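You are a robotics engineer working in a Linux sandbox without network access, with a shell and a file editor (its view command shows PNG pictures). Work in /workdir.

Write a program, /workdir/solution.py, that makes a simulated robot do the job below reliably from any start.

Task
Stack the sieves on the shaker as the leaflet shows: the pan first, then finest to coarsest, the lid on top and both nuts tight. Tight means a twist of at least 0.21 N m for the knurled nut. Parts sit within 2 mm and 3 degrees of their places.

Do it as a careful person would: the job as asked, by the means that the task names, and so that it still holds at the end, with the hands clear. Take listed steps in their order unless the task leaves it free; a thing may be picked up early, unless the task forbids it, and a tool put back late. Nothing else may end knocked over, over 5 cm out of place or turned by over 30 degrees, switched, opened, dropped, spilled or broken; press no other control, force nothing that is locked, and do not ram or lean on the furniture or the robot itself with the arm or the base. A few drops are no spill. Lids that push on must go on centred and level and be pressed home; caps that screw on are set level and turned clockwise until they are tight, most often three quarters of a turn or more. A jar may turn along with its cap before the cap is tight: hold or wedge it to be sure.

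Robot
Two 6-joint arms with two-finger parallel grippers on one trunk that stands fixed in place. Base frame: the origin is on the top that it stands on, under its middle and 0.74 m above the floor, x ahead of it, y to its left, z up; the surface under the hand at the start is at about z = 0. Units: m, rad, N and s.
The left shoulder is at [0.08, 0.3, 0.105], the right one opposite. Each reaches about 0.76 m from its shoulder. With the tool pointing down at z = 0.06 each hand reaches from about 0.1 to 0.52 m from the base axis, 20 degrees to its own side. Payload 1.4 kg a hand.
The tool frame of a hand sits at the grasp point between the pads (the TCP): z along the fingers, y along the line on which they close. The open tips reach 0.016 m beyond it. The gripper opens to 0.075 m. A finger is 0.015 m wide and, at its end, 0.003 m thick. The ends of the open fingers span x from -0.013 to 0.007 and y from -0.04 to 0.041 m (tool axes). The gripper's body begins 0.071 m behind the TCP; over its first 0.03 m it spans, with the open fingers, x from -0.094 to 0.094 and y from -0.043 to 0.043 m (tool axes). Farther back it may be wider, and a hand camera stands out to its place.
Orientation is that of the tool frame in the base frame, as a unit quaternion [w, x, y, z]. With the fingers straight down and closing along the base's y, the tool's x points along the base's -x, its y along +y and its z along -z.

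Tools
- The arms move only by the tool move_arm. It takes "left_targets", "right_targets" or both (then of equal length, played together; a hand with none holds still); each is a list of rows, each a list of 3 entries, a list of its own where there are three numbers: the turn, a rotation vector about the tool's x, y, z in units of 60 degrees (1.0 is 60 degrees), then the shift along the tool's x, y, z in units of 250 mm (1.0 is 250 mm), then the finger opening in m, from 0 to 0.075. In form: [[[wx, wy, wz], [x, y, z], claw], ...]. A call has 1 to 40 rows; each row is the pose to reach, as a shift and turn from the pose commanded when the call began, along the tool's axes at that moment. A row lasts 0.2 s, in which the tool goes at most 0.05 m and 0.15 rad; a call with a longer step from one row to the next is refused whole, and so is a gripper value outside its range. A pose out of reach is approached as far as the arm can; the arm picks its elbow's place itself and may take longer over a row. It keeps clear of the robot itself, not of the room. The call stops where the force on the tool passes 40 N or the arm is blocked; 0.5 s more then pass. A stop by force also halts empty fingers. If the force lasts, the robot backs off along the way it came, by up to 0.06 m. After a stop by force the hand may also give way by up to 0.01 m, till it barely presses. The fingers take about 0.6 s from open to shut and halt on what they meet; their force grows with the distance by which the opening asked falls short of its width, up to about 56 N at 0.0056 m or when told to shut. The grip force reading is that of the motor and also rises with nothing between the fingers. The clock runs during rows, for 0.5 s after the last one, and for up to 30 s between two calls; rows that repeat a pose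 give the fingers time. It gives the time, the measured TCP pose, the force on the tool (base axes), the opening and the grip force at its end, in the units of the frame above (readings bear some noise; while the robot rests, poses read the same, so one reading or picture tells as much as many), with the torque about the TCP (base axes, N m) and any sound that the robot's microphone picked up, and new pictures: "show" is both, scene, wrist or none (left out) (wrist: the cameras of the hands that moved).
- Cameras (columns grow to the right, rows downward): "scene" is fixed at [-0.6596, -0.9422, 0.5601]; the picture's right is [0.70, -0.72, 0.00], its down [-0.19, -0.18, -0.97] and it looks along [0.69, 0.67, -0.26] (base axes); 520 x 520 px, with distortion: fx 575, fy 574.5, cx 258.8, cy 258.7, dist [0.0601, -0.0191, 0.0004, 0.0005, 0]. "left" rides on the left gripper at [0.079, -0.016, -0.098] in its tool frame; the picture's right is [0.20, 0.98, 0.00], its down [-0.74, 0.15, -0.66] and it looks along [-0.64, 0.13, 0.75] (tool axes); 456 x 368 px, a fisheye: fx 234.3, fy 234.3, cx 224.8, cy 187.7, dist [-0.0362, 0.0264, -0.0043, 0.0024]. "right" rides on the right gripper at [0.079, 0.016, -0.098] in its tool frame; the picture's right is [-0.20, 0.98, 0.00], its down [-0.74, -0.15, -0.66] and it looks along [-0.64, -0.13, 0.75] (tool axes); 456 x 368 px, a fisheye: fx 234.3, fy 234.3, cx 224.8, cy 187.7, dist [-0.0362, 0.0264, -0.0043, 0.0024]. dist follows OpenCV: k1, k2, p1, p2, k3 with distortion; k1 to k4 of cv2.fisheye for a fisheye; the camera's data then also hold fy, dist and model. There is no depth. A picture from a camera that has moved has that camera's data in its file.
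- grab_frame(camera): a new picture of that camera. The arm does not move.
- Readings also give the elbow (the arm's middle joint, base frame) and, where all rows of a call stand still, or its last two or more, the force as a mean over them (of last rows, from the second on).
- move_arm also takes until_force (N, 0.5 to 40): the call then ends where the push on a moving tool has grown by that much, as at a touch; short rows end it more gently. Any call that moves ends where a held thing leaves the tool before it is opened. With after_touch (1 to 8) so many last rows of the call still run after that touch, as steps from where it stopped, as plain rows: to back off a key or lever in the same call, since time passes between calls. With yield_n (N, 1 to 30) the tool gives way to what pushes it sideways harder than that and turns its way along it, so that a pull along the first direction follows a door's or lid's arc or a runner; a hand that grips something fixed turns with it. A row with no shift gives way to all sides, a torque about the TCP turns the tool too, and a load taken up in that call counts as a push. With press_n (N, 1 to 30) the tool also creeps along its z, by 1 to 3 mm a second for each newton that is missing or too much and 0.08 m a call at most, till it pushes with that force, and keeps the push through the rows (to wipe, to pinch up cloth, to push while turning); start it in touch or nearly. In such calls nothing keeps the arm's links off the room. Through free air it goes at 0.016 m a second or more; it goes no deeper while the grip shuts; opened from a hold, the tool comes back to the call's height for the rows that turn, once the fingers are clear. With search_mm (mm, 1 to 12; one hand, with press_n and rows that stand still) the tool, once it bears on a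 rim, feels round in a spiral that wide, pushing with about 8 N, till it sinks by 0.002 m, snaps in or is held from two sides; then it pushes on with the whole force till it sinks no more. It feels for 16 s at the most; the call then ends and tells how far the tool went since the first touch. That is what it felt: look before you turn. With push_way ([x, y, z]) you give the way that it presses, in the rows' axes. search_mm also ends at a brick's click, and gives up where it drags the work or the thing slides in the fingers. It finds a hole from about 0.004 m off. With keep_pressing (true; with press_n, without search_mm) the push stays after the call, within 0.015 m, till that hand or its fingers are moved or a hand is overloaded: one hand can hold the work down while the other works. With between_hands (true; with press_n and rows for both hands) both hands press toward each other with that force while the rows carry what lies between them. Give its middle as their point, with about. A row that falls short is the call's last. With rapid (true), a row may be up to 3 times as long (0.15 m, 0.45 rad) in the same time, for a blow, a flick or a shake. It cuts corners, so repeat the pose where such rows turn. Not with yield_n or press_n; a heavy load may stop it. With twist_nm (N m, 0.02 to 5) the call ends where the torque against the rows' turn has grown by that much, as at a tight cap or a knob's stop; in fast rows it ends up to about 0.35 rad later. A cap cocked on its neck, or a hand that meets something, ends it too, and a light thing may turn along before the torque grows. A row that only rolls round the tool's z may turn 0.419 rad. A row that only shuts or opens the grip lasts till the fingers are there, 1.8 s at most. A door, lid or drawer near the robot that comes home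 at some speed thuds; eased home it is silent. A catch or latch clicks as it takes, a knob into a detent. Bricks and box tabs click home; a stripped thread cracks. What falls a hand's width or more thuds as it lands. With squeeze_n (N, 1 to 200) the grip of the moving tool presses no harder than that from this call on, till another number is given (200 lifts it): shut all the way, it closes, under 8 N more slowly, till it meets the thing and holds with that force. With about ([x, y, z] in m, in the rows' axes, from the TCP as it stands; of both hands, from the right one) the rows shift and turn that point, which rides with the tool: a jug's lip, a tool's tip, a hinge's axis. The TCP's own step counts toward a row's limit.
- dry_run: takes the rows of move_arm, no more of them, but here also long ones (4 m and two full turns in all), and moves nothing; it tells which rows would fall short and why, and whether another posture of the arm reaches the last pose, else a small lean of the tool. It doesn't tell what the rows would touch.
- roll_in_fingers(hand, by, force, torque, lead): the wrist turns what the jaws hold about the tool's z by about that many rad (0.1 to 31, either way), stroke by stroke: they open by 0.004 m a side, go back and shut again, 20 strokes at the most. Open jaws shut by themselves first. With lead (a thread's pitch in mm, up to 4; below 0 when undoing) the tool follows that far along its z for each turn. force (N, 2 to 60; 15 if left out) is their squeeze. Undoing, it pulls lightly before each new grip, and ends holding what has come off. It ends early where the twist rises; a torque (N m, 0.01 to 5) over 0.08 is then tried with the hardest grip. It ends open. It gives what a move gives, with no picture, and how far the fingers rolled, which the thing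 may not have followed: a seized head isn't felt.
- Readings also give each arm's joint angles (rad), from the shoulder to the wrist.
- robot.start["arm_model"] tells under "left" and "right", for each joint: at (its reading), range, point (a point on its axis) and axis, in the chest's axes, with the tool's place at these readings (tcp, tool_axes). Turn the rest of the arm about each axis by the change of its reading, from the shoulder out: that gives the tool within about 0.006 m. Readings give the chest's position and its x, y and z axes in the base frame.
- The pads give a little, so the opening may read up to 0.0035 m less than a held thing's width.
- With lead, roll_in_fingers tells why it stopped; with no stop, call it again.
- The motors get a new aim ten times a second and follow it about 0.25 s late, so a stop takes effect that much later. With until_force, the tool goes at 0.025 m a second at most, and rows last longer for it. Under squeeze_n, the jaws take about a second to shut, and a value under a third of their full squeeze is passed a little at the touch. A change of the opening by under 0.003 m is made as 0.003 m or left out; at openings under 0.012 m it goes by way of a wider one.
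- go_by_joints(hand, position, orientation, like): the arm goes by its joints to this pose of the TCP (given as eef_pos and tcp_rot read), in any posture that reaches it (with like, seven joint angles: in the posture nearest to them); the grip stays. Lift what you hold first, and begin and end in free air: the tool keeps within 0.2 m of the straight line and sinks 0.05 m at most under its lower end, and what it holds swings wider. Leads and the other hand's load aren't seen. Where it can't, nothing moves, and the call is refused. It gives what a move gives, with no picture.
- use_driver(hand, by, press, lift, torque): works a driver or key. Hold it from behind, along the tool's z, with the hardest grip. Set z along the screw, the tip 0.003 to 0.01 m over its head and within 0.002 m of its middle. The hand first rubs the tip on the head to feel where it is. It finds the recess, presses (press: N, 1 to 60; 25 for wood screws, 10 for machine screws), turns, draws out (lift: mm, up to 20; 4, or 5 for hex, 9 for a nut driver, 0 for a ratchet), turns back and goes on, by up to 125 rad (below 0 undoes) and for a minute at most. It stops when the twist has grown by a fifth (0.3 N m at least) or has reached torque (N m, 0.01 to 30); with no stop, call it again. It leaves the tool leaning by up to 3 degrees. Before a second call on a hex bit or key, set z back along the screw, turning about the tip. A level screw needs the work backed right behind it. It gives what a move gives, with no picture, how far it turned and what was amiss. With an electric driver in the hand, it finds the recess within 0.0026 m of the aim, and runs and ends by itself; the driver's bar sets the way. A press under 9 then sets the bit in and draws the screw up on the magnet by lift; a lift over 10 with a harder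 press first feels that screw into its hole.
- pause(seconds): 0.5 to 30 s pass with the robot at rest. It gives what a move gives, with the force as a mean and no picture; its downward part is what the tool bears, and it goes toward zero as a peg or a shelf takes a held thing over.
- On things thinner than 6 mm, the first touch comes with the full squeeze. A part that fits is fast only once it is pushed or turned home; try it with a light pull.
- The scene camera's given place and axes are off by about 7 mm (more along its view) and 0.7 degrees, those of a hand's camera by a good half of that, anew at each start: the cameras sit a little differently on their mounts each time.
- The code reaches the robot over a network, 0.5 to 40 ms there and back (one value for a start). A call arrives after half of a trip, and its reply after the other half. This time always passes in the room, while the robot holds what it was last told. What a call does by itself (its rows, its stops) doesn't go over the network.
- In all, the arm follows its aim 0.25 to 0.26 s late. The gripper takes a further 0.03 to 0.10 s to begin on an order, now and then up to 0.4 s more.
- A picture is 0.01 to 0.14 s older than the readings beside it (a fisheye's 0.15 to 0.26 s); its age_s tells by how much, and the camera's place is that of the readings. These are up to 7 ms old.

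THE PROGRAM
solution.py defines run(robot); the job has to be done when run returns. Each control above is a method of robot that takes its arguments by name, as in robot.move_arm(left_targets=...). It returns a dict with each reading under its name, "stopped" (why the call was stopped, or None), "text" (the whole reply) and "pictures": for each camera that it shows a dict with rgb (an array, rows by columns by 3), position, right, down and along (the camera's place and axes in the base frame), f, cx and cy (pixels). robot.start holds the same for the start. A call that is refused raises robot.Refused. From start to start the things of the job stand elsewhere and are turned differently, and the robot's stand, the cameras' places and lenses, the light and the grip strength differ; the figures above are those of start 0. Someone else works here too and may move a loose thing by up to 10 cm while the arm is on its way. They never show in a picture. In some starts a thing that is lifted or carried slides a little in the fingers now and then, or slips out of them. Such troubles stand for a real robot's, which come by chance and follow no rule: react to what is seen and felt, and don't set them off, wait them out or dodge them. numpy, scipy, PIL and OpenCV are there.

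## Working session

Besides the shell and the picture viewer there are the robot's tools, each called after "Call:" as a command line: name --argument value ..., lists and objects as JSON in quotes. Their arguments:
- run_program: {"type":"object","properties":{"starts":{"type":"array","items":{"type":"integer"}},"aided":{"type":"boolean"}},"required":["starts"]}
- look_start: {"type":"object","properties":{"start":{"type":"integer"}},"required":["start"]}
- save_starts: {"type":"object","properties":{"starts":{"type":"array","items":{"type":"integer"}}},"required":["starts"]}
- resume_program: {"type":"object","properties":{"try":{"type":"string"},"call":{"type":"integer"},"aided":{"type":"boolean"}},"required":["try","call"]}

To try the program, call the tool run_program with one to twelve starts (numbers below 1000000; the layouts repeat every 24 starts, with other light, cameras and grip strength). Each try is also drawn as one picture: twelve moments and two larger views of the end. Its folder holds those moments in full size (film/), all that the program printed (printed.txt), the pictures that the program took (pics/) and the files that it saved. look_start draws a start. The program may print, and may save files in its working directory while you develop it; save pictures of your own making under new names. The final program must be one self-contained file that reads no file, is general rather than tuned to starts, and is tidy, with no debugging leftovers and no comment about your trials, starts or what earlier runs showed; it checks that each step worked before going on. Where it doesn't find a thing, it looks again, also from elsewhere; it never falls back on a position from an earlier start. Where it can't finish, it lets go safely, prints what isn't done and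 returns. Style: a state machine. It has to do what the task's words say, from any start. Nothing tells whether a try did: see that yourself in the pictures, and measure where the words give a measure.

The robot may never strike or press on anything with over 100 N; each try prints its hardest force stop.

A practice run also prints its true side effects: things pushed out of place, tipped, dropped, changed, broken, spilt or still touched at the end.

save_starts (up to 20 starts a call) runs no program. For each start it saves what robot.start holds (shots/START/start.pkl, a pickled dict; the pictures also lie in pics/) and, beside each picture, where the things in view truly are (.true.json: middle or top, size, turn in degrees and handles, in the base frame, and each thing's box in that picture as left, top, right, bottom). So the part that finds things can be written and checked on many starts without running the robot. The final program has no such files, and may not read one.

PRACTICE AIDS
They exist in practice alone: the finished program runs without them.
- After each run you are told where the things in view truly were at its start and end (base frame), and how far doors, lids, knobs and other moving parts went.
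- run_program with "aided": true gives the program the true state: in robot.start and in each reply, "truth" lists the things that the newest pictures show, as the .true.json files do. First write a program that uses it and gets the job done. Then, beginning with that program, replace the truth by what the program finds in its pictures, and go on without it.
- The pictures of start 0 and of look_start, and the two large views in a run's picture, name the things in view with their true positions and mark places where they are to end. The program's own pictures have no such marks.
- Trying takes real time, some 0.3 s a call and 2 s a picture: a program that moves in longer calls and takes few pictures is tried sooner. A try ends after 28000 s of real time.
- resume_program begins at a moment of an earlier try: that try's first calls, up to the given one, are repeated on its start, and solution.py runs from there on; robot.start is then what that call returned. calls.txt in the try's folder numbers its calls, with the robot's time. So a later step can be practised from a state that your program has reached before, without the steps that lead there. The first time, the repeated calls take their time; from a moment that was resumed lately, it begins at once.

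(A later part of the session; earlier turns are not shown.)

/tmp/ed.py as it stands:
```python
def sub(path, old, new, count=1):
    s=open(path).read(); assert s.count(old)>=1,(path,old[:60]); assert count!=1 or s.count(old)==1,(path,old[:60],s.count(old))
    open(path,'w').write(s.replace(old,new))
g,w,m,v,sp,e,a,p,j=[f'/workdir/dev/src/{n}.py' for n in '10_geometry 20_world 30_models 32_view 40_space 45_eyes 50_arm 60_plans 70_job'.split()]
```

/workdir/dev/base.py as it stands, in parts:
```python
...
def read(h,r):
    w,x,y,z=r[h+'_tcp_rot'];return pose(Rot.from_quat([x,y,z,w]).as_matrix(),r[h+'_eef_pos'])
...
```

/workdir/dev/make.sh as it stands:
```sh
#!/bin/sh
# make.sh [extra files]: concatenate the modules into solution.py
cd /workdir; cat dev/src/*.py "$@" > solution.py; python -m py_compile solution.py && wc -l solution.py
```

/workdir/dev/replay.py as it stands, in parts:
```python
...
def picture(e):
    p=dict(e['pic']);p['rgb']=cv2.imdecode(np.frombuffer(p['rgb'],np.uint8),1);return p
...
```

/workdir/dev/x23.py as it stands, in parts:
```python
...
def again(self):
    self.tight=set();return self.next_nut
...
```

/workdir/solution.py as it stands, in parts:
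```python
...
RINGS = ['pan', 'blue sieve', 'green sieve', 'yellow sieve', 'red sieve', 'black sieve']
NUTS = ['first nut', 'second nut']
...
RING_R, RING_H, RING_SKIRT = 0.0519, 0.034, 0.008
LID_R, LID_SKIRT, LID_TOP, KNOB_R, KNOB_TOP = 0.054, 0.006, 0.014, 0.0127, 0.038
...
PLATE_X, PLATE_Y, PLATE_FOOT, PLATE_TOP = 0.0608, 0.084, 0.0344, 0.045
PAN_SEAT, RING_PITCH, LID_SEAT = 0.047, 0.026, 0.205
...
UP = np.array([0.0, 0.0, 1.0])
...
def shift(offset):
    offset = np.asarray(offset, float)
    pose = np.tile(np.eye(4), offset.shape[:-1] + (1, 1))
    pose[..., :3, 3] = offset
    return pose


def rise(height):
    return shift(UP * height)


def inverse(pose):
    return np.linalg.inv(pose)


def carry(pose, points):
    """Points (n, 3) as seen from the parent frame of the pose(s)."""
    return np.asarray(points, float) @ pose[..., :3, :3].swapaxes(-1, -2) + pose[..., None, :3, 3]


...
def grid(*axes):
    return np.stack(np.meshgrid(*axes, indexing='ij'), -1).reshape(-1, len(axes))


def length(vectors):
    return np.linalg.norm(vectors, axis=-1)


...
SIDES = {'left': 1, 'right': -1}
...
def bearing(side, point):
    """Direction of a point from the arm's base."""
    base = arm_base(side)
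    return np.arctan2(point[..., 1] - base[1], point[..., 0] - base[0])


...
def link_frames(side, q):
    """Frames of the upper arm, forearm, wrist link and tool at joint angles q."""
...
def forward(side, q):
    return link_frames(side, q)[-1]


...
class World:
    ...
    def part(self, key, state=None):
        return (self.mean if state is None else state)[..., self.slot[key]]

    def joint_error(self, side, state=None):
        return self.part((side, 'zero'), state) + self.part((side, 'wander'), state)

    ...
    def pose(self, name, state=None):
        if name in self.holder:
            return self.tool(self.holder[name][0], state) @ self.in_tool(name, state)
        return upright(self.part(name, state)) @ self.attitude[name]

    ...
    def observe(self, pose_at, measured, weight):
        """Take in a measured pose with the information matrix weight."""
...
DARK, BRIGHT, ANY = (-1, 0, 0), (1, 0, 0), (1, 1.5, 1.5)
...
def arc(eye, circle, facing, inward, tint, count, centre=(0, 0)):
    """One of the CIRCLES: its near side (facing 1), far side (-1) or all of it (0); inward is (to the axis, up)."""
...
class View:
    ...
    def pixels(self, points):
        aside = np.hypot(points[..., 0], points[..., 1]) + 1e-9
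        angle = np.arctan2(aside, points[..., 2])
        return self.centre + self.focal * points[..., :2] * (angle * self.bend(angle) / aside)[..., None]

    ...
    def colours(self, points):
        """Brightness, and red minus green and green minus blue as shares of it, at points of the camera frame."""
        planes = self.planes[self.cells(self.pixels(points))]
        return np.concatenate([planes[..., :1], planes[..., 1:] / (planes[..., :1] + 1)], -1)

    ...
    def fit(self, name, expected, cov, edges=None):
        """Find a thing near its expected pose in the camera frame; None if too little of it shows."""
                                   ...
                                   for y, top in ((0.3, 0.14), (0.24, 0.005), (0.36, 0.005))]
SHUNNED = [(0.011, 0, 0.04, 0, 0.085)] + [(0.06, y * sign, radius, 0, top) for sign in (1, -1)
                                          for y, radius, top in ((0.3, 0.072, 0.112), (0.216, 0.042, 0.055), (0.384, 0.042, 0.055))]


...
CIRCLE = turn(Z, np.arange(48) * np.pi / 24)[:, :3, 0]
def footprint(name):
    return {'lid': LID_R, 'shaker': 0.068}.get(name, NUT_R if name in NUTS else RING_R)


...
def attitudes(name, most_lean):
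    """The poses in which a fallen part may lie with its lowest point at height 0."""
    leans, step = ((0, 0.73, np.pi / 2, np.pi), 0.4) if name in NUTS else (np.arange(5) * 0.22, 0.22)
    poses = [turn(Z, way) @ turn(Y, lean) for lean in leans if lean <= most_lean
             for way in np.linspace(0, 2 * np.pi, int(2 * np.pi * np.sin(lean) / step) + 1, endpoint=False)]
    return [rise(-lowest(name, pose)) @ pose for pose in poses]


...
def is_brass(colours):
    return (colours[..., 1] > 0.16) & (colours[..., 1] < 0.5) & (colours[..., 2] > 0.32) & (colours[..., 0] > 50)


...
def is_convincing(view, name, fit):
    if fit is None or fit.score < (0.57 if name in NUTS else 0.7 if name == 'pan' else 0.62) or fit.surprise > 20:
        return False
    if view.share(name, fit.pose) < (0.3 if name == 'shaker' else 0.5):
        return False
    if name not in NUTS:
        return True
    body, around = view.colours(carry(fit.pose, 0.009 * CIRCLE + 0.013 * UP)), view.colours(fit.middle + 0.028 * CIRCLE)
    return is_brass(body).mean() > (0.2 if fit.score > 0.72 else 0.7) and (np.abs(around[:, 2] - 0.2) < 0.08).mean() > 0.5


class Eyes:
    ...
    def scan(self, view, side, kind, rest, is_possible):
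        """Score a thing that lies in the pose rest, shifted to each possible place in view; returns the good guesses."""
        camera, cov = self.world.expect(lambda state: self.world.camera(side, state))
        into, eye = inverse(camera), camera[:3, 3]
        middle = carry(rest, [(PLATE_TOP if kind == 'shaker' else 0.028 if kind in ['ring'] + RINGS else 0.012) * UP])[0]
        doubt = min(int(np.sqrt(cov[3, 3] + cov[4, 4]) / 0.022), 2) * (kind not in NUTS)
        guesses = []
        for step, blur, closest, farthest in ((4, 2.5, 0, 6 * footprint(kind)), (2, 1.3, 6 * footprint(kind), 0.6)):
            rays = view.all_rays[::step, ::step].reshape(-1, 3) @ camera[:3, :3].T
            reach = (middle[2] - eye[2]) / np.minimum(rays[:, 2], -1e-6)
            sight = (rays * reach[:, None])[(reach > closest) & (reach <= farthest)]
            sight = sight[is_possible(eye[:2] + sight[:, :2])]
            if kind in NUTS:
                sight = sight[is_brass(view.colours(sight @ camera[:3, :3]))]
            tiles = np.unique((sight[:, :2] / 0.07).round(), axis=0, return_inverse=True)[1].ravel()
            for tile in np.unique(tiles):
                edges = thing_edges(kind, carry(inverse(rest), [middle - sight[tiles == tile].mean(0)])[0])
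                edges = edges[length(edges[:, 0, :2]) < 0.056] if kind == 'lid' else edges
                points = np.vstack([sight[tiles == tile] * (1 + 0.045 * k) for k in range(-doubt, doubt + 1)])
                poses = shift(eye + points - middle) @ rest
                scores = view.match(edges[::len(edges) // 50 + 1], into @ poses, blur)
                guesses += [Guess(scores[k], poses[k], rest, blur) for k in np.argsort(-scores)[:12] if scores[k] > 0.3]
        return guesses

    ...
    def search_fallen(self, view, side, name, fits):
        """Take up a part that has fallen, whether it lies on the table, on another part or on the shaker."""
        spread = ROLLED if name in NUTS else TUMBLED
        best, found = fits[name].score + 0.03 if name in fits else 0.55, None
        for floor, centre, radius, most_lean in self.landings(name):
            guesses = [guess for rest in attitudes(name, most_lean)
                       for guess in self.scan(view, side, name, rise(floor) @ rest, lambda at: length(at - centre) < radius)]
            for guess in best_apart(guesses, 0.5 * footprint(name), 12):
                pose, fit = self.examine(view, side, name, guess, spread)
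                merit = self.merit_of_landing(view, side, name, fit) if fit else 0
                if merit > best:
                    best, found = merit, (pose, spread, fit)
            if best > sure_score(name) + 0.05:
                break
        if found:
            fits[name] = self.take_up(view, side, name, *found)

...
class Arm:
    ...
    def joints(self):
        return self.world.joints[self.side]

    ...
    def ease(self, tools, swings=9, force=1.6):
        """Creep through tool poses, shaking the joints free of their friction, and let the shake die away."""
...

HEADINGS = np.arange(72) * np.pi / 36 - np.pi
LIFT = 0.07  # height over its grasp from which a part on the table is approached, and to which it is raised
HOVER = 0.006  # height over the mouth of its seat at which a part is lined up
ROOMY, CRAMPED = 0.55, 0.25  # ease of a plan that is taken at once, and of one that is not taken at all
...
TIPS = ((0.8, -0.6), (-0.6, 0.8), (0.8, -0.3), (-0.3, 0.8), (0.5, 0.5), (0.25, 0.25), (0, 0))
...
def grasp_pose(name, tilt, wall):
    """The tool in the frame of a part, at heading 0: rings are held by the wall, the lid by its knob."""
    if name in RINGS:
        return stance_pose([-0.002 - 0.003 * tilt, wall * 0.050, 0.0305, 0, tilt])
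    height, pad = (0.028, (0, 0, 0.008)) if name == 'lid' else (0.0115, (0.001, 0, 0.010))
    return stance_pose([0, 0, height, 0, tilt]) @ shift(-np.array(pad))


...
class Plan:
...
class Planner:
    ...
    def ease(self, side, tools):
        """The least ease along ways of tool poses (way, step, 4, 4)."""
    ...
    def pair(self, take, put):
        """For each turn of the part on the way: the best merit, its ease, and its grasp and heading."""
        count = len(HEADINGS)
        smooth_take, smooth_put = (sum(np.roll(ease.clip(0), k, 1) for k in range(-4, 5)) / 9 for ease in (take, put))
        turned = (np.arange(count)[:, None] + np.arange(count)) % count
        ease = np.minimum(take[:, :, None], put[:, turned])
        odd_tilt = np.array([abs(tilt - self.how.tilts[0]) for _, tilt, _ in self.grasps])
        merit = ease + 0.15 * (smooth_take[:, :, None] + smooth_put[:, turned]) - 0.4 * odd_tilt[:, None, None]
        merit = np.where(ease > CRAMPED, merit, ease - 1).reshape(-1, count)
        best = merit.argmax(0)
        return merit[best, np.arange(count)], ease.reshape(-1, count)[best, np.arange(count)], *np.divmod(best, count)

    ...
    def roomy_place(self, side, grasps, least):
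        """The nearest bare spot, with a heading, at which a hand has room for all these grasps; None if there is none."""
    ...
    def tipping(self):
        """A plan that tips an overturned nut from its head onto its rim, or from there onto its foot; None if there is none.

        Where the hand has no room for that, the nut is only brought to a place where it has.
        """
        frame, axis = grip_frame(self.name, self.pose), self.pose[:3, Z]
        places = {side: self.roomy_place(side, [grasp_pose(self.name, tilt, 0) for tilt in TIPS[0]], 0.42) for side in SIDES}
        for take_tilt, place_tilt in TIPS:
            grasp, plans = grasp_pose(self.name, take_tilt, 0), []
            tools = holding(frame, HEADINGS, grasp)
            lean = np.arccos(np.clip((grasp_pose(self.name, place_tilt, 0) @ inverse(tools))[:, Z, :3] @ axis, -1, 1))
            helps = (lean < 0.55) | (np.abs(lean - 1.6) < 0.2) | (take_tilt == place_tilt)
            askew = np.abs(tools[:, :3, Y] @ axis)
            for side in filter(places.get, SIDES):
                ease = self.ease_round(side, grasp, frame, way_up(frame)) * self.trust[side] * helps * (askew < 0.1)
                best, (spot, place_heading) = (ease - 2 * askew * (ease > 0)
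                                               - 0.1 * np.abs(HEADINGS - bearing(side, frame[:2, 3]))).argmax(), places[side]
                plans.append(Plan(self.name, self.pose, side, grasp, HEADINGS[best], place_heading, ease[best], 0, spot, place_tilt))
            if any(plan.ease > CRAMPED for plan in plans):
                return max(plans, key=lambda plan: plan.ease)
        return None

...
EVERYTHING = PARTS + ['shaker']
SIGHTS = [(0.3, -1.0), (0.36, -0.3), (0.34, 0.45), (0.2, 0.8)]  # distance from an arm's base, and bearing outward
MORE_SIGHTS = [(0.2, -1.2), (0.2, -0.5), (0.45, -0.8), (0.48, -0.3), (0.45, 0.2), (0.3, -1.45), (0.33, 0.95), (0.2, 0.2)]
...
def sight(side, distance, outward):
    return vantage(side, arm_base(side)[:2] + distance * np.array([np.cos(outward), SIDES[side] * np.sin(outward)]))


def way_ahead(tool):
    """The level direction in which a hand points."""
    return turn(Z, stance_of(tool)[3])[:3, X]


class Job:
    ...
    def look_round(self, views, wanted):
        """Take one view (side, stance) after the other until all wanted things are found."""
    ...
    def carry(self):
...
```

```bash
cd /workdir; for f in dev/src/*.py; do awk -v f=$(basename $f) 'length>120{print f":"FNR":"$0}' $f; done
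```

```text
20_world.py:35:        return shift(self.part((side, 'base'), state)) @ forward(side, self.joints[side] + self.joint_error(side, state))
30_models.py:14:    'bush near': [0.0117, 0.0215], 'bush far': [0.0114, 0.0225], 'bush foot': [0.0115, 0.0069], 'bush bore': [0.0041, 0.022],
30_models.py:15:    'nut top': [0.0134, 0.015], 'nut foot': [0.0131, 0.0045], 'nut bore': [0.0041, 0.015], 'collar foot': [0.0085, 0.0008],
30_models.py:99:        edges += [arc(eye, 'bush near', 1, (0, 1), BRIGHT, 24, centre), arc(eye, 'bush far', -1, (0, 0), ANY, 24, centre),
30_models.py:153:        first, last = np.sort((np.array([[bottom + 0.0006], [top - 0.0006]]) - points[:, 2]) / sight[:, 2], 0).clip(0, 1)
32_view.py:59:        return (np.clip(pixels[..., 1] + 0.5, 0, rows - 1).astype(int), np.clip(pixels[..., 0] + 0.5, 0, columns - 1).astype(int))
32_view.py:64:            cv2.fillConvexPoly(mask, cv2.convexHull(self.pixels(carry(inverse(mount), hull)).round().astype(np.int32)), 1)
32_view.py:193:            scores = self.match(seen[::len(seen) // 70 + 1], poses, 1.0 if pitch < 2 else 2.0) - 0.004 * length(tries) ** 2
40_space.py:16:# Upright cylinders (x, y, radius, bottom, top) round the mast and the arms' bases: as they are, and as the robot shuns them.
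40_space.py:20:                                          for y, radius, top in ((0.3, 0.072, 0.112), (0.216, 0.042, 0.055), (0.384, 0.042, 0.055))]
40_space.py:43:    return np.vstack([np.c_[carry(frame, balls[:, :3]), balls[:, 3]] for frame, balls in zip(link_frames(side, q), sets)])
40_space.py:107:        own = (length(carry(frames[-1], balls[:, :3])[:, :, None] - links[0][:, None]) - balls[:, 3, None]).min((1, 2)) - 0.046
40_space.py:120:            """The farthest stance on the straight way to the aim that can be got to; near the ends less room will do."""
40_space.py:157:            here = next(k for k in range(len(points) - 1, here, -1) if k == here + 1 or is_free(points[here], points[k]))
45_eyes.py:7:# How far the pose of a thing may be from a guess at it: if it stands on the table, if it is a fallen nut, or another fallen part.
45_eyes.py:8:STANDING, ROLLED, TUMBLED = (0.03, 0.03, 0.0003, 0.003, 0.003, 0.1), (0.03, 0.03, 0.0005, 0.05, 0.05, 0.2), (0.03, 0.03, 0.02, 0.1, 0.1, 0.1)
45_eyes.py:18:    return LID_SEAT + LID_TOP if name in NUTS else LID_SEAT if name == 'lid' else PAN_SEAT + RING_PITCH * RINGS.index(name)
45_eyes.py:55:        if all(length(guess.pose[:2, 3] - kept.pose[:2, 3]) > apart or length(guess.pose[:3, Z] - kept.pose[:3, Z]) > 0.35
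45_eyes.py:94:    inside = length(grid(*map(np.arange, grey.shape)) - (picture['cy'], picture['cx'])).reshape(grey.shape) < 0.95 * picture['f']
45_eyes.py:132:    return is_brass(body).mean() > (0.2 if fit.score > 0.72 else 0.7) and (np.abs(around[:, 2] - 0.2) < 0.08).mean() > 0.5
45_eyes.py:167:        telling = {name: view.share(name, pose) ** 2 * footprint(name) / length(pose[:3, 3]) for name, pose in poses.items()}
45_eyes.py:192:        """Pass a fit on to the filter; the smaller a thing is, the less its size in the picture tells of its distance."""
45_eyes.py:198:        self.world.observe(pose_at, fit.pose, np.linalg.solve(np.eye(6) + fit.weight @ lever @ floor @ lever.T, fit.weight))
45_eyes.py:234:        """Score a thing that lies in the pose rest, shifted to each possible place in view; returns the good guesses."""
45_eyes.py:237:        middle = carry(rest, [(PLATE_TOP if kind == 'shaker' else 0.028 if kind in ['ring'] + RINGS else 0.012) * UP])[0]
45_eyes.py:265:        fit = view.fit(name, into @ start, np.diag([(0.12 * footprint(name)) ** 2] * 3 + [max(0.015, spread[3]) ** 2] * 3))
45_eyes.py:291:        """Where a fallen part may lie: the height of what bears it, the centre and radius of the area, and its most lean."""
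45_eyes.py:295:        return [(0, fall, 0.17, 0), (0, fall, 0.15, 1), (RING_H - RING_SKIRT / 2, fall, 0.12, 0.5), (stack_top(name), shaker, 0.06, 0.5)]
45_eyes.py:315:                       for guess in self.scan(view, side, name, rise(floor) @ rest, lambda at: length(at - centre) < radius)]
50_arm.py:14:    return np.array([-sign * angles[0], angles[1], angles[3], angles[4], sign * (angles[5] - np.pi / 2), sign * angles[6]])
60_plans.py:93:        self.trust = {side: np.ones(len(HEADINGS)) for side in SIDES}  # less at headings that have failed on the part as it lies
60_plans.py:113:        return np.array([self.ease_round(side, grasp_pose(self.name, tilt, wall), pose, offsets) for side, tilt, wall in self.grasps])
60_plans.py:149:        """The best way to get the part to its seat, or else to a spot from where it can get there; None if there is none."""
60_plans.py:166:            merit = np.minimum(first[0][:, None], second[0]) - wrong_turn[(np.arange(count)[:, None] + np.arange(count)) % count]
60_plans.py:177:        """The nearest bare spot, with a heading, at which a hand has room for all these grasps; None if there is none."""
60_plans.py:191:        """A plan that tips an overturned nut from its head onto its rim, or from there onto its foot; None if there is none.
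60_plans.py:196:        places = {side: self.roomy_place(side, [grasp_pose(self.name, tilt, 0) for tilt in TIPS[0]], 0.42) for side in SIDES}
60_plans.py:206:                                               - 0.1 * np.abs(HEADINGS - bearing(side, frame[:2, 3]))).argmax(), places[side]
60_plans.py:207:                plans.append(Plan(self.name, self.pose, side, grasp, HEADINGS[best], place_heading, ease[best], 0, spot, place_tilt))
70_job.py:5:MORE_SIGHTS = [(0.2, -1.2), (0.2, -0.5), (0.45, -0.8), (0.48, -0.3), (0.45, 0.2), (0.3, -1.45), (0.33, 0.95), (0.2, 0.2)]
70_job.py:6:AROUND = [((0, 0), 0), ((0, 0), 0.9), ((0, 0), -0.9), ((-0.08, 0.05), 0), ((0.08, -0.05), 0)]  # offset and swivel of views of a place
70_job.py:11:ON_THREAD = np.array([0.0002, 0.0002, 0.0006, 0, 0, 0])  # how far a nut may be from where its turns should have brought it
70_job.py:14:TIGHT_TWIST, MOST_TWIST = 0.34, 0.42  # N m; the first is what counts as tight, with a margin for the friction of the joints
70_job.py:242:        self.look_round([(side, sight(side, *place)) for places in (SIGHTS, MORE_SIGHTS) for side in SIDES for place in places],
70_job.py:251:        self.look_round(views + [(side, sight(side, *place)) for side in SIDES for place in SIGHTS + MORE_SIGHTS], wanted)
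70_job.py:509:        """Turn with the hardest grip until the nut has withstood the twist twice; if it gave, the other one is tried again."""
```

```bash
cd /workdir; cp -r dev/src /tmp/src_before; cat > /tmp/e5.py <<'EOF'
exec(open('/tmp/ed.py').read())
sub(w,"        return shift(self.part((side, 'base'), state)) @ forward(side, self.joints[side] + self.joint_error(side, state))",
"        joints = self.joints[side] + self.joint_error(side, state)\n        return shift(self.part((side, 'base'), state)) @ forward(side, joints)")
sub(m,"""    'bush near': [0.0117, 0.0215], 'bush far': [0.0114, 0.0225], 'bush foot': [0.0115, 0.0069], 'bush bore': [0.0041, 0.022],
    'nut top': [0.0134, 0.015], 'nut foot': [0.0131, 0.0045], 'nut bore': [0.0041, 0.015], 'collar foot': [0.0085, 0.0008],
    'collar bore': [0.0041, 0.0],
""","""    'bush near': [0.0117, 0.0215], 'bush far': [0.0114, 0.0225],
    'bush foot': [0.0115, 0.0069], 'bush bore': [0.0041, 0.022],
    'nut top': [0.0134, 0.015], 'nut foot': [0.0131, 0.0045], 'nut bore': [0.0041, 0.015],
    'collar foot': [0.0085, 0.0008], 'collar bore': [0.0041, 0.0],
""")
sub(m,"""BRIGHT, 24, centre), arc(eye, 'bush far', -1, (0, 0), ANY, 24, centre),
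                  arc(eye, 'bush foot', 1, (0, 0), ANY, 24, centre), arc(eye, 'bush bore'""","""BRIGHT, 24, centre),
                  arc(eye, 'bush far', -1, (0, 0), ANY, 24, centre),
                  arc(eye, 'bush foot', 1, (0, 0), ANY, 24, centre),
                  arc(eye, 'bush bore'""")
sub(m,"        first, last = np.sort((np.array([[bottom + 0.0006], [top - 0.0006]]) - points[:, 2]) / sight[:, 2], 0).clip(0, 1)",
"        levels = np.array([[bottom + 0.0006], [top - 0.0006]])\n        first, last = np.sort((levels - points[:, 2]) / sight[:, 2], 0).clip(0, 1)")
sub(v,"        return (np.clip(pixels[..., 1] + 0.5, 0, rows - 1).astype(int), np.clip(pixels[..., 0] + 0.5, 0, columns - 1).astype(int))",
"        return (np.clip(pixels[..., 1] + 0.5, 0, rows - 1).astype(int),\n                np.clip(pixels[..., 0] + 0.5, 0, columns - 1).astype(int))")
sub(v,"            cv2.fillConvexPoly(mask, cv2.convexHull(self.pixels(carry(inverse(mount), hull)).round().astype(np.int32)), 1)",
"            corners = self.pixels(carry(inverse(mount), hull)).round().astype(np.int32)\n            cv2.fillConvexPoly(mask, cv2.convexHull(corners), 1)")
sub(v,"1.0 if pitch < 2 else 2.0) - 0.004 * length(tries) ** 2","1.0 if pitch < 2 else 2.0)\n            scores -= 0.004 * length(tries) ** 2")
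sub(sp,"# Upright cylinders (x, y, radius, bottom, top) round the mast and the arms' bases: as they are, and as the robot shuns them.",
"# Upright cylinders (x, y, radius, bottom, top) round the mast and the arms' bases, as they are and as they are shunned.")
sub(sp,"""SHUNNED = [(0.011, 0, 0.04, 0, 0.085)] + [(0.06, y * sign, radius, 0, top) for sign in (1, -1)
                                          for y, radius, top in ((0.3, 0.072, 0.112), (0.216, 0.042, 0.055), (0.384, 0.042, 0.055))]""",
"""SHUNNED = [(0.011, 0, 0.04, 0, 0.085)] + [
    (0.06, y * sign, radius, 0, top) for sign in (1, -1)
    for y, radius, top in ((0.3, 0.072, 0.112), (0.216, 0.042, 0.055), (0.384, 0.042, 0.055))]""")
sub(sp,"balls[:, 3]] for frame, balls in zip(link_frames(side, q), sets)])","balls[:, 3]]\n                      for frame, balls in zip(link_frames(side, q), sets)])")
sub(sp,"        own = (length(carry(frames[-1], balls[:, :3])[:, :, None] - links[0][:, None]) - balls[:, 3, None]).min((1, 2)) - 0.046",
"        to_upper_arm = length(carry(frames[-1], balls[:, :3])[:, :, None] - links[0][:, None])\n        own = (to_upper_arm - balls[:, 3, None]).min((1, 2)) - 0.046")
sub(sp,"The farthest stance on the straight way to the aim that can be got to; near the ends less room will do.","The last free stance on the straight way to the aim; near the ends less room will do.")
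sub(sp,"here, -1) if k == here + 1","here, -1)\n                        if k == here + 1")
sub(e,"""# How far the pose of a thing may be from a guess at it: if it stands on the table, if it is a fallen nut, or another fallen part.
STANDING, ROLLED, TUMBLED = (0.03, 0.03, 0.0003, 0.003, 0.003, 0.1), (0.03, 0.03, 0.0005, 0.05, 0.05, 0.2), (0.03, 0.03, 0.02, 0.1, 0.1, 0.1)
""","""STANDING = (0.03, 0.03, 0.0003, 0.003, 0.003, 0.1)  # how far the pose of a thing on the table may be from a guess at it
ROLLED = (0.03, 0.03, 0.0005, 0.05, 0.05, 0.2)  # that of a fallen nut
TUMBLED = (0.03, 0.03, 0.02, 0.1, 0.1, 0.1)  # that of another fallen part
""")
sub(e,"    return LID_SEAT + LID_TOP if name in NUTS else LID_SEAT if name == 'lid' else PAN_SEAT + RING_PITCH * RINGS.index(name)",
"    if name in RINGS:\n        return PAN_SEAT + RING_PITCH * RINGS.index(name)\n    return LID_SEAT if name == 'lid' else LID_SEAT + LID_TOP")
sub(e,"> apart or length(guess.pose[:3, Z] - kept.pose[:3, Z]) > 0.35\n               for kept in best):","> apart\n               or length(guess.pose[:3, Z] - kept.pose[:3, Z]) > 0.35 for kept in best):")
sub(e,"    inside = length(grid(*map(np.arange, grey.shape)) - (picture['cy'], picture['cx'])).reshape(grey.shape) < 0.95 * picture['f']",
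"    rows, columns = np.indices(grey.shape)\n    inside = np.hypot(rows - picture['cy'], columns - picture['cx']) < 0.95 * picture['f']")
sub(e,"""    body, around = view.colours(carry(fit.pose, 0.009 * CIRCLE + 0.013 * UP)), view.colours(fit.middle + 0.028 * CIRCLE)
    return is_brass(body).mean() > (0.2 if fit.score > 0.72 else 0.7) and (np.abs(around[:, 2] - 0.2) < 0.08).mean() > 0.5""",
"""    brass = is_brass(view.colours(carry(fit.pose, 0.009 * CIRCLE + 0.013 * UP)))
    plain_around = np.abs(view.colours(fit.middle + 0.028 * CIRCLE)[:, 2] - 0.2) < 0.08
    return brass.mean() > (0.2 if fit.score > 0.72 else 0.7) and plain_around.mean() > 0.5""")
sub(e,"/ length(pose[:3, 3]) for name, pose in poses.items()}","/ length(pose[:3, 3])\n                   for name, pose in poses.items()}")
sub(e,"Pass a fit on to the filter; the smaller a thing is, the less its size in the picture tells of its distance.","Pass a fit on to the filter; the smaller a thing is, the less its apparent size tells of its distance.")
sub(e,"        self.world.observe(pose_at, fit.pose, np.linalg.solve(np.eye(6) + fit.weight @ lever @ floor @ lever.T, fit.weight))",
"        weight = np.linalg.solve(np.eye(6) + fit.weight @ lever @ floor @ lever.T, fit.weight)\n        self.world.observe(pose_at, fit.pose, weight)")
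sub(e,"Score a thing that lies in the pose rest, shifted to each possible place in view; returns the good guesses.","Score a thing in the pose rest, shifted to each possible place in view; returns the good guesses.")
sub(e,"        middle = carry(rest, [(PLATE_TOP if kind == 'shaker' else 0.028 if kind in ['ring'] + RINGS else 0.012) * UP])[0]",
"        height = PLATE_TOP if kind == 'shaker' else 0.028 if kind in ['ring'] + RINGS else 0.012\n        middle = carry(rest, [height * UP])[0]")
sub(e,"        fit = view.fit(name, into @ start, np.diag([(0.12 * footprint(name)) ** 2] * 3 + [max(0.015, spread[3]) ** 2] * 3))",
"        leeway = np.repeat((0.12 * footprint(name), max(0.015, spread[3])), 3)\n        fit = view.fit(name, into @ start, np.diag(leeway ** 2))")
sub(e,"Where a fallen part may lie: the height of what bears it, the centre and radius of the area, and its most lean.","Where a fallen part may lie: the height of what bears it, the area's centre and radius, and its most lean.")
sub(e,"(0, fall, 0.15, 1), (RING_H - RING_SKIRT / 2, fall, 0.12, 0.5), (stack_top","(0, fall, 0.15, 1), (RING_H - RING_SKIRT / 2, fall, 0.12, 0.5),\n                (stack_top")
sub(e,"""            guesses = [guess for rest in attitudes(name, most_lean)
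                       for guess in self.scan(view, side, name, rise(floor) @ rest, lambda at: length(at - centre) < radius)]
""","""            guesses = []
            for rest in attitudes(name, most_lean):
                guesses += self.scan(view, side, name, rise(floor) @ rest, lambda at: length(at - centre) < radius)
""")
sub(a,"angles[3], angles[4], sign * (angles[5]","angles[3], angles[4],\n                     sign * (angles[5]")
sub(p,"  # less at headings that have failed on the part as it lies","  # less where the part could not be taken")
sub(p,"pose, offsets) for side, tilt, wall in self.grasps])","pose, offsets)\n                         for side, tilt, wall in self.grasps])")
sub(p,"The best way to get the part to its seat, or else to a spot from where it can get there; None if there is none.","The best way to get the part to its seat, or else to a spot from where it can get there; or None.")
sub(p,"            merit = np.minimum(first[0][:, None], second[0]) - wrong_turn[(np.arange(count)[:, None] + np.arange(count)) % count]",
"            merit = np.minimum(first[0][:, None], second[0]) - wrong_turn[TURNED]")
sub(p,"        turned = (np.arange(count)[:, None] + np.arange(count)) % count\n","")
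sub(p,"put[:, turned]","put[:, TURNED]",2)
sub(p,"HEADINGS = np.arange(72) * np.pi / 36 - np.pi\n","HEADINGS = np.arange(72) * np.pi / 36 - np.pi\nTURNED = (np.arange(72)[:, None] + np.arange(72)) % 72  # the index of each heading after each turn\n")
sub(p,"The nearest bare spot, with a heading, at which a hand has room for all these grasps; None if there is none.","The nearest bare spot, with a heading, at which a hand has room for all these grasps; or None.")
sub(p,"from there onto its foot; None if there is none.","from there onto its foot; or None.")
sub(p,"        places = {side: self.roomy_place(side, [grasp_pose(self.name, tilt, 0) for tilt in TIPS[0]], 0.42) for side in SIDES}",
"        both_tilts = [grasp_pose(self.name, tilt, 0) for tilt in TIPS[0]]\n        places = {side: self.roomy_place(side, both_tilts, 0.42) for side in SIDES}")
sub(p,"""                best, (spot, place_heading) = (ease - 2 * askew * (ease > 0)
                                               - 0.1 * np.abs(HEADINGS - bearing(side, frame[:2, 3]))).argmax(), places[side]
                plans.append(Plan(self.name, self.pose, side, grasp, HEADINGS[best], place_heading, ease[best], 0, spot, place_tilt))
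""","""                best = (ease - 2 * askew * (ease > 0) - 0.1 * np.abs(HEADINGS - bearing(side, frame[:2, 3]))).argmax()
                spot, place_heading = places[side]
                plans.append(Plan(self.name, self.pose, side, grasp, HEADINGS[best], place_heading, ease[best],
                                  spot=spot, place_tilt=place_tilt))
""")
sub(p,"""            lean = np.arccos(np.clip((grasp_pose(self.name, place_tilt, 0) @ inverse(tools))[:, Z, :3] @ axis, -1, 1))
""","""            lean = np.arccos(np.clip((grasp_pose(self.name, place_tilt, 0) @ inverse(tools))[:, Z, :3] @ axis, -1, 1))
""")
sub(j,"(0.45, 0.2), (0.3, -1.45), (0.33, 0.95), (0.2, 0.2)]","(0.45, 0.2),\n               (0.3, -1.45), (0.33, 0.95), (0.2, 0.2)]")
sub(j,"AROUND = [((0, 0), 0), ((0, 0), 0.9), ((0, 0), -0.9), ((-0.08, 0.05), 0), ((0.08, -0.05), 0)]  # offset and swivel of views of a place",
"AROUND = [((0, 0), 0), ((0, 0), 0.9), ((0, 0), -0.9), ((-0.08, 0.05), 0), ((0.08, -0.05), 0)]  # offset and swivel")
sub(j,"# how far a nut may be from where its turns should have brought it","# how far a nut may be from where its turns should bring it")
sub(j,"# N m; the first is what counts as tight, with a margin for the friction of the joints","# N m; the first counts as tight, with a margin for the friction of the joints")
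sub(j,"""        self.look_round([(side, sight(side, *place)) for places in (SIGHTS, MORE_SIGHTS) for side in SIDES for place in places],
                        EVERYTHING)
""","""        self.look_round(all_sights(), EVERYTHING)
""")
sub(j,"views + [(side, sight(side, *place)) for side in SIDES for place in SIGHTS + MORE_SIGHTS], wanted)","views + all_sights(), wanted)")
sub(j,'''def way_ahead(tool):''','''def all_sights():
    """Views (side, stance) that cover the whole table."""
    return [(side, sight(side, *place)) for places in (SIGHTS, MORE_SIGHTS) for side in SIDES for place in places]


def way_ahead(tool):''')
sub(j,"Turn with the hardest grip until the nut has withstood the twist twice; if it gave, the other one is tried again.","Turn with the hardest grip until the nut withstands the twist twice; if it gave, the other is tried again.")
EOF
python /tmp/e5.py && ./dev/make.sh; awk 'length>120{print FNR": "length": "$0}' solution.py; export OMP_NUM_THREADS=1 OPENBLAS_NUM_THREADS=1; python dev/t34.py 0 1 4 5; cat /tmp/t62.txt
```

```text
2230 solution.py
0: pan:R0.6/1.0 blu:L0.6/0.8 gre:R0.6/0.8 yel:L0.6/0.8 red:L0.6/0.8 bla:L0.6/0.8 lid:R0.8/1.0 fir:R0.7/0.7 sec:L0.7/0.7 3s
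1: pan:R0.6/1.0 blu:R0.8/0.8 gre:R0.6/0.8 yel:L0.6/0.8 red:L0.6/0.8 bla:L0.6/0.8 lid:R0.7/1.0>[ 0.42 -0.16] lid:L0.8/1.0 fir:L0.7/0.7 sec:L0.7/0.7 3s
4: pan:L0.6/0.9 blu:L0.6/0.8 gre:L0.8/0.8 yel:L0.6/0.8 red:L0.6/0.8 bla:L0.6/0.8 lid:L0.8/1.0 fir:R0.8/0.5>[0.22 0.24] fir:L0.7/0.7 sec:L0.7/0.7 8s
5: pan:R0.6/1.0 blu:L0.6/0.8 gre:L0.6/0.8 yel:R0.8/0.8>[0.22 0.12] yel:R0.6/0.8 red:L0.6/0.8 bla:L0.6/0.8 lid:R0.8/1.0 fir:L0.7/0.7 sec:R0.7/0.7 12s
1000: bla:4 fir:14 lid:10 sec:4 sha:10 yel:4 ['left', 'right']  9s
1001: blu:5 lid:14 red:2 sha:4 yel:4 ['left', 'right']  8s
1002: bla:8 fir:6 gre:3 pan:12 yel:9 ['left', 'right']  12s
1003: bla:1 gre:4 lid:2 rin:4 yel:2 ['left', 'right']  14s
1004: blu:9 lid:7 rin:8 sha:3 yel:8 ['left', 'right']  12s
1005: bla:3 fir:11 lid:14 rin:16 sha:1 yel:12 ['left', 'right']  12s
1006: fir:11 lid:5 rin:12 sha:3 yel:9 ['left', 'right']  7s
1007: bla:11 rin:9 yel:4 ['left', 'right']  14s
1008: bla:6 lid:4 pan:4 yel:12 ['left', 'right']  20s
1009: lid:5 rin:5 sha:4 yel:15 ['left', 'right']  12s
1010: bla:4 fir:1 lid:12 yel:8 ['left', 'right']  21s
```

```bash
cd /workdir; for d in runs/027_*; do awk -v d=${d##*start} '/ > /{if(prev=="lower"&&$3=="lift")miss=miss" "part; if(prev=="take"&&$3=="retreat")re=re" "part; if(prev=="approach"&&$3=="choose")ch=ch" "part; if($3=="find")f++; if($3=="put_aside")pa=pa" "part; prev=$3; if($3=="approach"){part=$5; if($0~/tilt 0.82/)t82++}} /LOST/{l++} /SOUND/{s=s" | "$0} END{print d,"miss:",miss,"retreat:",re,"rechoose:",ch,"find",f+0,"aside",pa,"lost",l+0,"t82",t82+0}' $d/notes.txt; done; grep -h SOUND runs/027_*/notes.txt | cut -d' ' -f2- | sed 's/^ *[0-9.]* //' | sort | uniq -c; grep -h LOST runs/027_*/notes.txt | cut -c1-220
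```

```text
48 miss:  retreat:  rechoose:  black find 1 aside  lost 1 t82 0
49 miss:  retreat:  rechoose:  find 0 aside  lost 1 t82 0
50 miss:  retreat:  rechoose:  find 0 aside  lost 1 t82 0
51 miss:  pan retreat:  rechoose:  pan find 1 aside  lost 1 t82 0
52 miss:  retreat:  rechoose:  find 0 aside  lost 0 t82 1
54 miss:  retreat:  rechoose:  find 1 aside  lost 0 t82 0
59 miss:  retreat:  rechoose:  find 0 aside  lost 0 t82 1
60 miss:  retreat:  rechoose:  find 0 aside  lost 1 t82 0
61 miss:  retreat:  rechoose:  lid find 1 aside  yellow lost 1 t82 1
63 miss:  retreat:  rechoose:  find 1 aside  lost 2 t82 0
69 miss:  retreat:  yellow rechoose:  find 2 aside  lost 1 t82 1
70 miss:  lid retreat:  rechoose:  find 0 aside  lost 0 t82 1
      1 SOUND heard: thud
 437.3 look60 l gre:0.87/1 yel:0.92/0 blu:0.90/0 red:0.92/0 fir:0.80/0 sha:0.88/2 lid:0.66/0 bla:0.91/1 LOST {'second nut'}  | true [0.484 0.191 0.017] yaw -133.0 tilt 0
 414.9 look60 l bla:0.85/3 gre:0.88/5 yel:0.95/0 sec:0.72/0 blu:0.90/1 sha:0.87/1 red:0.92/0 LOST {'first nut'}  | true [0.378 0.327 0.017] yaw -45.0 tilt 0
 134.6 look20 l blu:0.78/0 bla:0.74/0 yel:0.73/2 pan:0.61/1 red:0.74/0 sha:0.87/6 LOST {'first nut'}  | true [0.248 0.31  0.017] yaw 38.0 tilt 0
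  38.6 look6 l rin:0.88/4 LOST {'pan'}  | true [ 0.147 -0.042  0.017] yaw 33.0 tilt 0
  54.5 look11 r pan:0.59/4 gre:0.71/1 sha:0.69/4 lid:0.68/1 LOST {'second nut'}  | true [ 0.353 -0.238  0.017] yaw -180.0 tilt 0
 123.5 look18 l blu:0.78/1 bla:0.85/1 gre:0.85/0 sec:0.90/0 sha:0.87/1 LOST {'first nut'}  | true [0.269 0.285 0.017] yaw 167.0 tilt 0
  40.4 look6 l pan:0.65/3 gre:0.66/2 sha:0.58/2 lid:0.68/2 LOST {'black sieve'}  | true [ 0.237 -0.051  0.017] yaw 95.0 tilt 0
 167.9 look24 l gre:0.80/0 lid:0.80/0 fir:0.88/1 sec:0.69/0 blu:0.87/0 sha:0.82/1 red:0.68/0 LOST {'yellow sieve'}  | true [0.294 0.113 0.017] yaw 5.0 tilt 0
 447.3 look64 l bla:0.69/1 blu:0.84/0 sha:0.86/0 gre:0.75/0 LOST {'lid', 'second nut'}  | true [0.451 0.074 0.017] yaw 81.0 tilt 0
```

```bash
cd /workdir; for s in 50 59 70; do echo == $s; grep -E "stroke|> (tighten|review|finish|reach_nut)" runs/027_start$s/notes.txt | tail -22 | cut -c1-200; done
```

```text
== 50
 975.7  stroke 27 gap 0.0267 gf 56.4 turned 77 left 1.2 [ 3.1  0.2 -5. ] [-1.2  2.  -3.6] [-0.02, 0.05, 0.05]  (0.235, -126.0) ([0.318, 0.111, 0.224], 0)
 982.8  stroke 28 gap 0.0265 gf 56.7 turned 77 left 1.2 [ 3.2  0.7 -4.6] [-0.9  2.  -4.5] [-0.07, 0.11, 0.12]  (0.234, 155.0) ([0.318, 0.11, 0.225], 1)
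 991.5  stroke 29 gap 0.0271 gf 57.4 turned 77 left 1.2 [ 2.6  0.7 -5.1] [-1.3  2.2 -3.8] [0.08, 0.06, 0.41]  (0.234, 77.0) ([0.318, 0.11, 0.225], 1)
 996.9  stroke 30 gap 0.0265 gf 56.9 turned 13 left 1.2 [ 3.   0.4 -4.3] [ 7.6 -4.7 -4.9] [-0.03, 0.13, -0.16] STOP (0.234, 65.0) ([0.318, 0.11, 0.225], 1)
1001.4 > reach_nut #399 first nut left tilt 0.82 h 0.26->-1.13 ease 0.60 0 None
1017.1 > tighten #404
1020.7  stroke 19 gap 0.0269 gf 56.8 turned 78 left 1.1 [-0.4 -1.   1.9] [0.2 0.1 1.4] [0.01, 0.08, 0.06]  (0.237, -177.0) ([0.318, 0.11, 0.225], 1)
1027.9  stroke 20 gap 0.0262 gf 57.4 turned 78 left 1.1 [ 1.  -3.3  1.7] [0.1 0.4 0.3] [0.12, 0.16, 0.08]  (0.236, 104.0) ([0.318, 0.109, 0.225], 1)
1035.2  stroke 21 gap 0.0269 gf 56.7 turned 77 left 1.1 [ 1.5 -5.8  1.4] [ 0.1  0.  -0.3] [0.14, 0.05, 0.08]  (0.236, 25.0) ([0.318, 0.109, 0.225], 1)
1042.2  stroke 22 gap 0.0265 gf 56.5 turned 77 left 1.1 [ 0.7 -4.8  0.9] [0.5 0.2 0.1] [0.12, 0.01, 0.1]  (0.236, -51.0) ([0.318, 0.109, 0.224], 1)
1049.4  stroke 23 gap 0.0267 gf 56.5 turned 77 left 1.1 [ 1.8 -4.6  1.1] [ 0.5 -0.5 -0.3] [0.0, 0.09, 0.13]  (0.236, -130.0) ([0.318, 0.109, 0.224], 1)
1056.8  stroke 24 gap 0.0269 gf 56.7 turned 77 left 1.1 [ 1.2 -4.3  0.6] [ 0.4 -0.7  0.2] [0.07, 0.0, 0.16]  (0.235, 153.0) ([0.318, 0.109, 0.224], 1)
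1065.1  stroke 25 gap 0.0265 gf 57.2 turned 77 left 1.1 [ 1.3 -5.   2. ] [0.1 0.  0.5] [0.1, 0.2, 0.25]  (0.235, 75.0) ([0.318, 0.11, 0.224], 0)
1073.7  stroke 26 gap 0.0269 gf 57.1 turned 77 left 1.1 [ 2.  -4.9  1.2] [ 0.8 -1.3 -0.4] [0.15, -0.06, 0.34]  (0.235, -1.0) ([0.319, 0.11, 0.224], 0)
1083.0  stroke 27 gap 0.0262 gf 57.2 turned 71 left 1.1 [ 1.8 -4.6  1.1] [-0.5 -2.6  0.4] [-0.09, -0.11, -0.28] STOP (0.235, -71.0) ([0.319, 0.11, 0.224], 0)
1090.5  stroke 28 gap 0.0262 gf 54.5 turned 30 left 1.1 [1.2 0.4 0.1] [-0.6 -6.3  0.6] [-0.14, 0.01, -0.34] STOP (0.235, -90.0) ([0.319, 0.11, 0.224], 0)
1095.5 > reach_nut #428 second nut right tilt 0.82 h 1.57->0.17 ease 0.60 0 None
1110.6 > tighten #433
1112.4  stroke 31 gap 0.0262 gf 57.2 turned 11 left -0.1 [ 0.5  2.3 -5.4] [ 9.4 -1.2 -5.2] [0.04, -0.03, -0.35] STOP (0.234, 66.0) ([0.319, 0.11, 0.224], 0)
1116.9  stroke 32 gap 0.0262 gf 57.0 turned 13 left -0.1 [-1.8  0.8  2. ] [ 9.1 -1.4  2.7] [0.0, 0.14, -0.18] STOP (0.234, 66.0) ([0.319, 0.11, 0.224], 0)
1121.3 > review #441
1121.3 > finish #442
== 59
1019.4  stroke 26 gap 0.0269 gf 51.6 turned 77 left 1.1 [-0.1 -2.7  1.9] [0.9 1.3 0.5] [0.1, 0.13, 0.03]  (0.235, 22.0) ([0.368, 0.11, 0.224], 0)
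1026.5  stroke 27 gap 0.0262 gf 51.2 turned 76 left 1.1 [-1.  -3.1  1.2] [ 0.9  2.4 -0.1] [0.11, 0.2, 0.03]  (0.235, -56.0) ([0.368, 0.11, 0.224], 0)
1033.4  stroke 28 gap 0.0269 gf 50.8 turned 77 left 1.1 [-0.1 -3.   2.4] [0.8 1.2 1.5] [0.09, 0.12, 0.1]  (0.234, -135.0) ([0.368, 0.11, 0.224], 0)
1040.5  stroke 29 gap 0.0262 gf 50.2 turned 76 left 1.1 [-0.8 -3.1  2. ] [1.1 2.  1. ] [0.03, 0.02, 0.3]  (0.234, 150.0) ([0.368, 0.11, 0.225], 1)
1046.8  stroke 30 gap 0.0269 gf 50.6 turned 25 left 1.1 [-0.7 -2.9  2.1] [-5.  -3.5  1.4] [0.26, -0.02, -0.03] STOP (0.234, 125.0) ([0.368, 0.109, 0.225], 1)
1052.6  stroke 31 gap 0.0262 gf 50.9 turned 25 left 1.1 [0.6 1.6 1.5] [-0.5 -5.4  1.5] [0.26, 0.09, -0.07] STOP (0.234, 116.0) ([0.368, 0.109, 0.225], 1)
1057.4 > reach_nut #426 first nut left tilt 0.82 h 0.44->-1.13 ease 0.57 0 None
1065.1 > tighten #429
1068.8  stroke 21 gap 0.0269 gf 51.2 turned 89 left 0.8 [-0.9 -0.8 -2.3] [ 0.9 -0.4 -2.3] [0.03, 0.11, 0.06]  (0.236, 61.0) ([0.368, 0.109, 0.225], 1)
1076.3  stroke 22 gap 0.0269 gf 51.6 turned 87 left 0.8 [ 1.3 -3.6  0.7] [ 1.  -0.2 -0.4] [0.04, 0.1, 0.09]  (0.236, -27.0) ([0.368, 0.109, 0.224], 1)
1083.8  stroke 23 gap 0.0266 gf 51.1 turned 88 left 0.8 [ 1.5 -2.2  0.6] [ 0.9 -0.6 -0.6] [0.04, 0.06, 0.09]  (0.236, -115.0) ([0.368, 0.109, 0.224], 1)
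1091.2  stroke 24 gap 0.0262 gf 51.0 turned 87 left 0.8 [ 1.4 -2.8  0.1] [ 1.1 -0.8 -0.2] [0.07, 0.07, 0.12]  (0.235, 159.0) ([0.368, 0.109, 0.224], 1)
1100.3  stroke 25 gap 0.0262 gf 51.2 turned 87 left 0.8 [ 1.4 -4.2  0.4] [ 0.6 -0.  -0.8] [0.08, 0.15, 0.25]  (0.235, 72.0) ([0.368, 0.109, 0.224], 0)
1110.6  stroke 26 gap 0.0262 gf 50.6 turned 87 left 0.8 [ 1.  -2.5 -0.7] [ 1.1 -0.1 -0.5] [0.1, 0.2, 0.29]  (0.235, -16.0) ([0.368, 0.11, 0.224], 0)
1117.7  stroke 27 gap 0.0262 gf 50.8 turned 39 left 0.8 [ 1.5 -2.6  0.3] [-2.8 -5.2  0.3] [-0.03, -0.03, -0.32] STOP (0.235, -57.0) ([0.368, 0.11, 0.224], 0)
1125.8  stroke 28 gap 0.0262 gf 51.1 turned 51 left 0.8 [0.2 1.  1. ] [ 0.4 -6.3  0.4] [-0.23, 0.05, -0.38] STOP (0.235, -99.0) ([0.368, 0.11, 0.224], 0)
1131.0 > reach_nut #449 second nut left tilt 0.82 h 0.09->-1.31 ease 0.64 0 None
1138.8 > tighten #452
1140.2  stroke 32 gap 0.0269 gf 50.6 turned 3 left 0.2 [ 1.   0.6 -0.9] [-3.4 -7.6 -0.8] [-0.03, -0.02, -0.34] STOP (0.234, 117.0) ([0.368, 0.11, 0.224], 0)
1144.0  stroke 33 gap 0.0266 gf 50.9 turned 2 left 0.2 [0.1 1.5 1.5] [-3.9 -7.9  1.9] [0.01, -0.01, -0.18] STOP (0.234, 117.0) ([0.368, 0.11, 0.224], 0)
1148.2 > review #460
1148.2 > finish #461
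== 70
1024.3  stroke 22 gap 0.0263 gf 53.9 turned 87 left 1.0 [ 1.8 -3.8  1.8] [ 1.  -0.6  1.1] [0.09, 0.24, 0.08]  (0.235, -107.0) ([0.368, 0.11, 0.224], 0)
1031.9  stroke 23 gap 0.0263 gf 54.1 turned 87 left 1.0 [ 1.6 -2.7  1.3] [ 1.4 -0.8  0.1] [0.04, 0.28, 0.07]  (0.235, 162.0) ([0.368, 0.11, 0.224], 0)
1039.4  stroke 24 gap 0.0263 gf 54.1 turned 87 left 1.0 [ 1.  -2.7  0.1] [ 1.   0.4 -0.4] [0.18, 0.18, 0.1]  (0.234, 72.0) ([0.368, 0.111, 0.224], 0)
1047.0  stroke 25 gap 0.0263 gf 53.9 turned 87 left 1.0 [ 1.  -2.7  1.2] [ 0.9 -0.3 -0.4] [0.12, 0.25, 0.18]  (0.234, -17.0) ([0.368, 0.111, 0.225], 1)
1054.4  stroke 26 gap 0.0263 gf 53.5 turned 42 left 1.0 [ 1.1 -2.8  0.4] [-2.9 -5.6  1. ] [-0.06, 0.01, -0.2] STOP (0.234, -61.0) ([0.368, 0.111, 0.225], 1)
1059.8  stroke 27 gap 0.0263 gf 54.2 turned 16 left 1.0 [-0.1  1.6  1.4] [-0.1 -8.2  1.3] [0.19, 0.13, -0.1] STOP (0.234, -66.0) ([0.368, 0.111, 0.225], 1)
1064.3 > reach_nut #427 first nut left tilt 0.82 h 0.09->-1.31 ease 0.59 0 None
1072.3 > tighten #430
1075.9  stroke 21 gap 0.0266 gf 54.0 turned 79 left 1.1 [ 0.5 -1.4 -1.6] [ 1.1 -1.6 -2. ] [0.13, 0.13, 0.08]  (0.236, -110.0) ([0.368, 0.111, 0.225], 1)
1082.9  stroke 22 gap 0.0266 gf 54.0 turned 77 left 1.1 [ 0.3 -1.8  1.9] [ 0.2 -0.1  1.1] [0.03, 0.12, 0.07]  (0.236, 173.0) ([0.368, 0.111, 0.224], 1)
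1090.2  stroke 23 gap 0.0263 gf 54.1 turned 77 left 1.1 [ 0.3 -2.8  1.8] [ 0.6 -0.5  1.1] [0.11, 0.25, 0.09]  (0.236, 94.0) ([0.368, 0.111, 0.224], 1)
1097.2  stroke 24 gap 0.027 gf 54.1 turned 77 left 1.1 [-0.5 -3.8  1.9] [ 0.5 -0.4  1. ] [0.09, 0.15, 0.09]  (0.235, 16.0) ([0.368, 0.111, 0.224], 1)
1104.2  stroke 25 gap 0.0263 gf 53.8 turned 77 left 1.1 [ 0.4 -3.5  1.5] [-0.2 -0.1 -0.1] [0.1, 0.06, 0.08]  (0.235, -62.0) ([0.368, 0.111, 0.224], 0)
1111.3  stroke 26 gap 0.0266 gf 54.1 turned 77 left 1.1 [ 1.1 -4.2  2.4] [ 1.1 -0.5  1.3] [0.14, 0.07, 0.24]  (0.235, -140.0) ([0.368, 0.111, 0.224], 0)
1120.8  stroke 27 gap 0.0263 gf 54.1 turned 77 left 1.1 [ 0.7 -4.   1.8] [ 1.2 -1.4  1. ] [0.11, 0.03, 0.38]  (0.235, 149.0) ([0.368, 0.111, 0.224], 0)
1127.3  stroke 28 gap 0.0266 gf 53.6 turned 28 left 1.1 [ 0.5 -3.2  1.9] [-4.7 -4.9  2.2] [-0.08, 0.04, -0.38] STOP (0.235, 121.0) ([0.368, 0.111, 0.224], 0)
1132.0 > reach_nut #449 second nut left tilt 0.82 h 0.44->-1.13 ease 0.61 0 None
1139.7 > tighten #452
1141.9  stroke 28 gap 0.0263 gf 54.2 turned 15 left -0.3 [ 0.1 -0.6  0.6] [-0.5 -7.9 -0.5] [-0.11, 0.03, -0.5] STOP (0.234, -66.0) ([0.368, 0.111, 0.224], 0)
1146.7  stroke 29 gap 0.0263 gf 53.8 turned 17 left -0.3 [-0.6  3.1  1.8] [ 0.2 -7.5  1.4] [-0.13, 0.0, -0.42] STOP (0.234, -66.0) ([0.368, 0.111, 0.224], 0)
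1151.2 > review #460
1151.2 > finish #461
```

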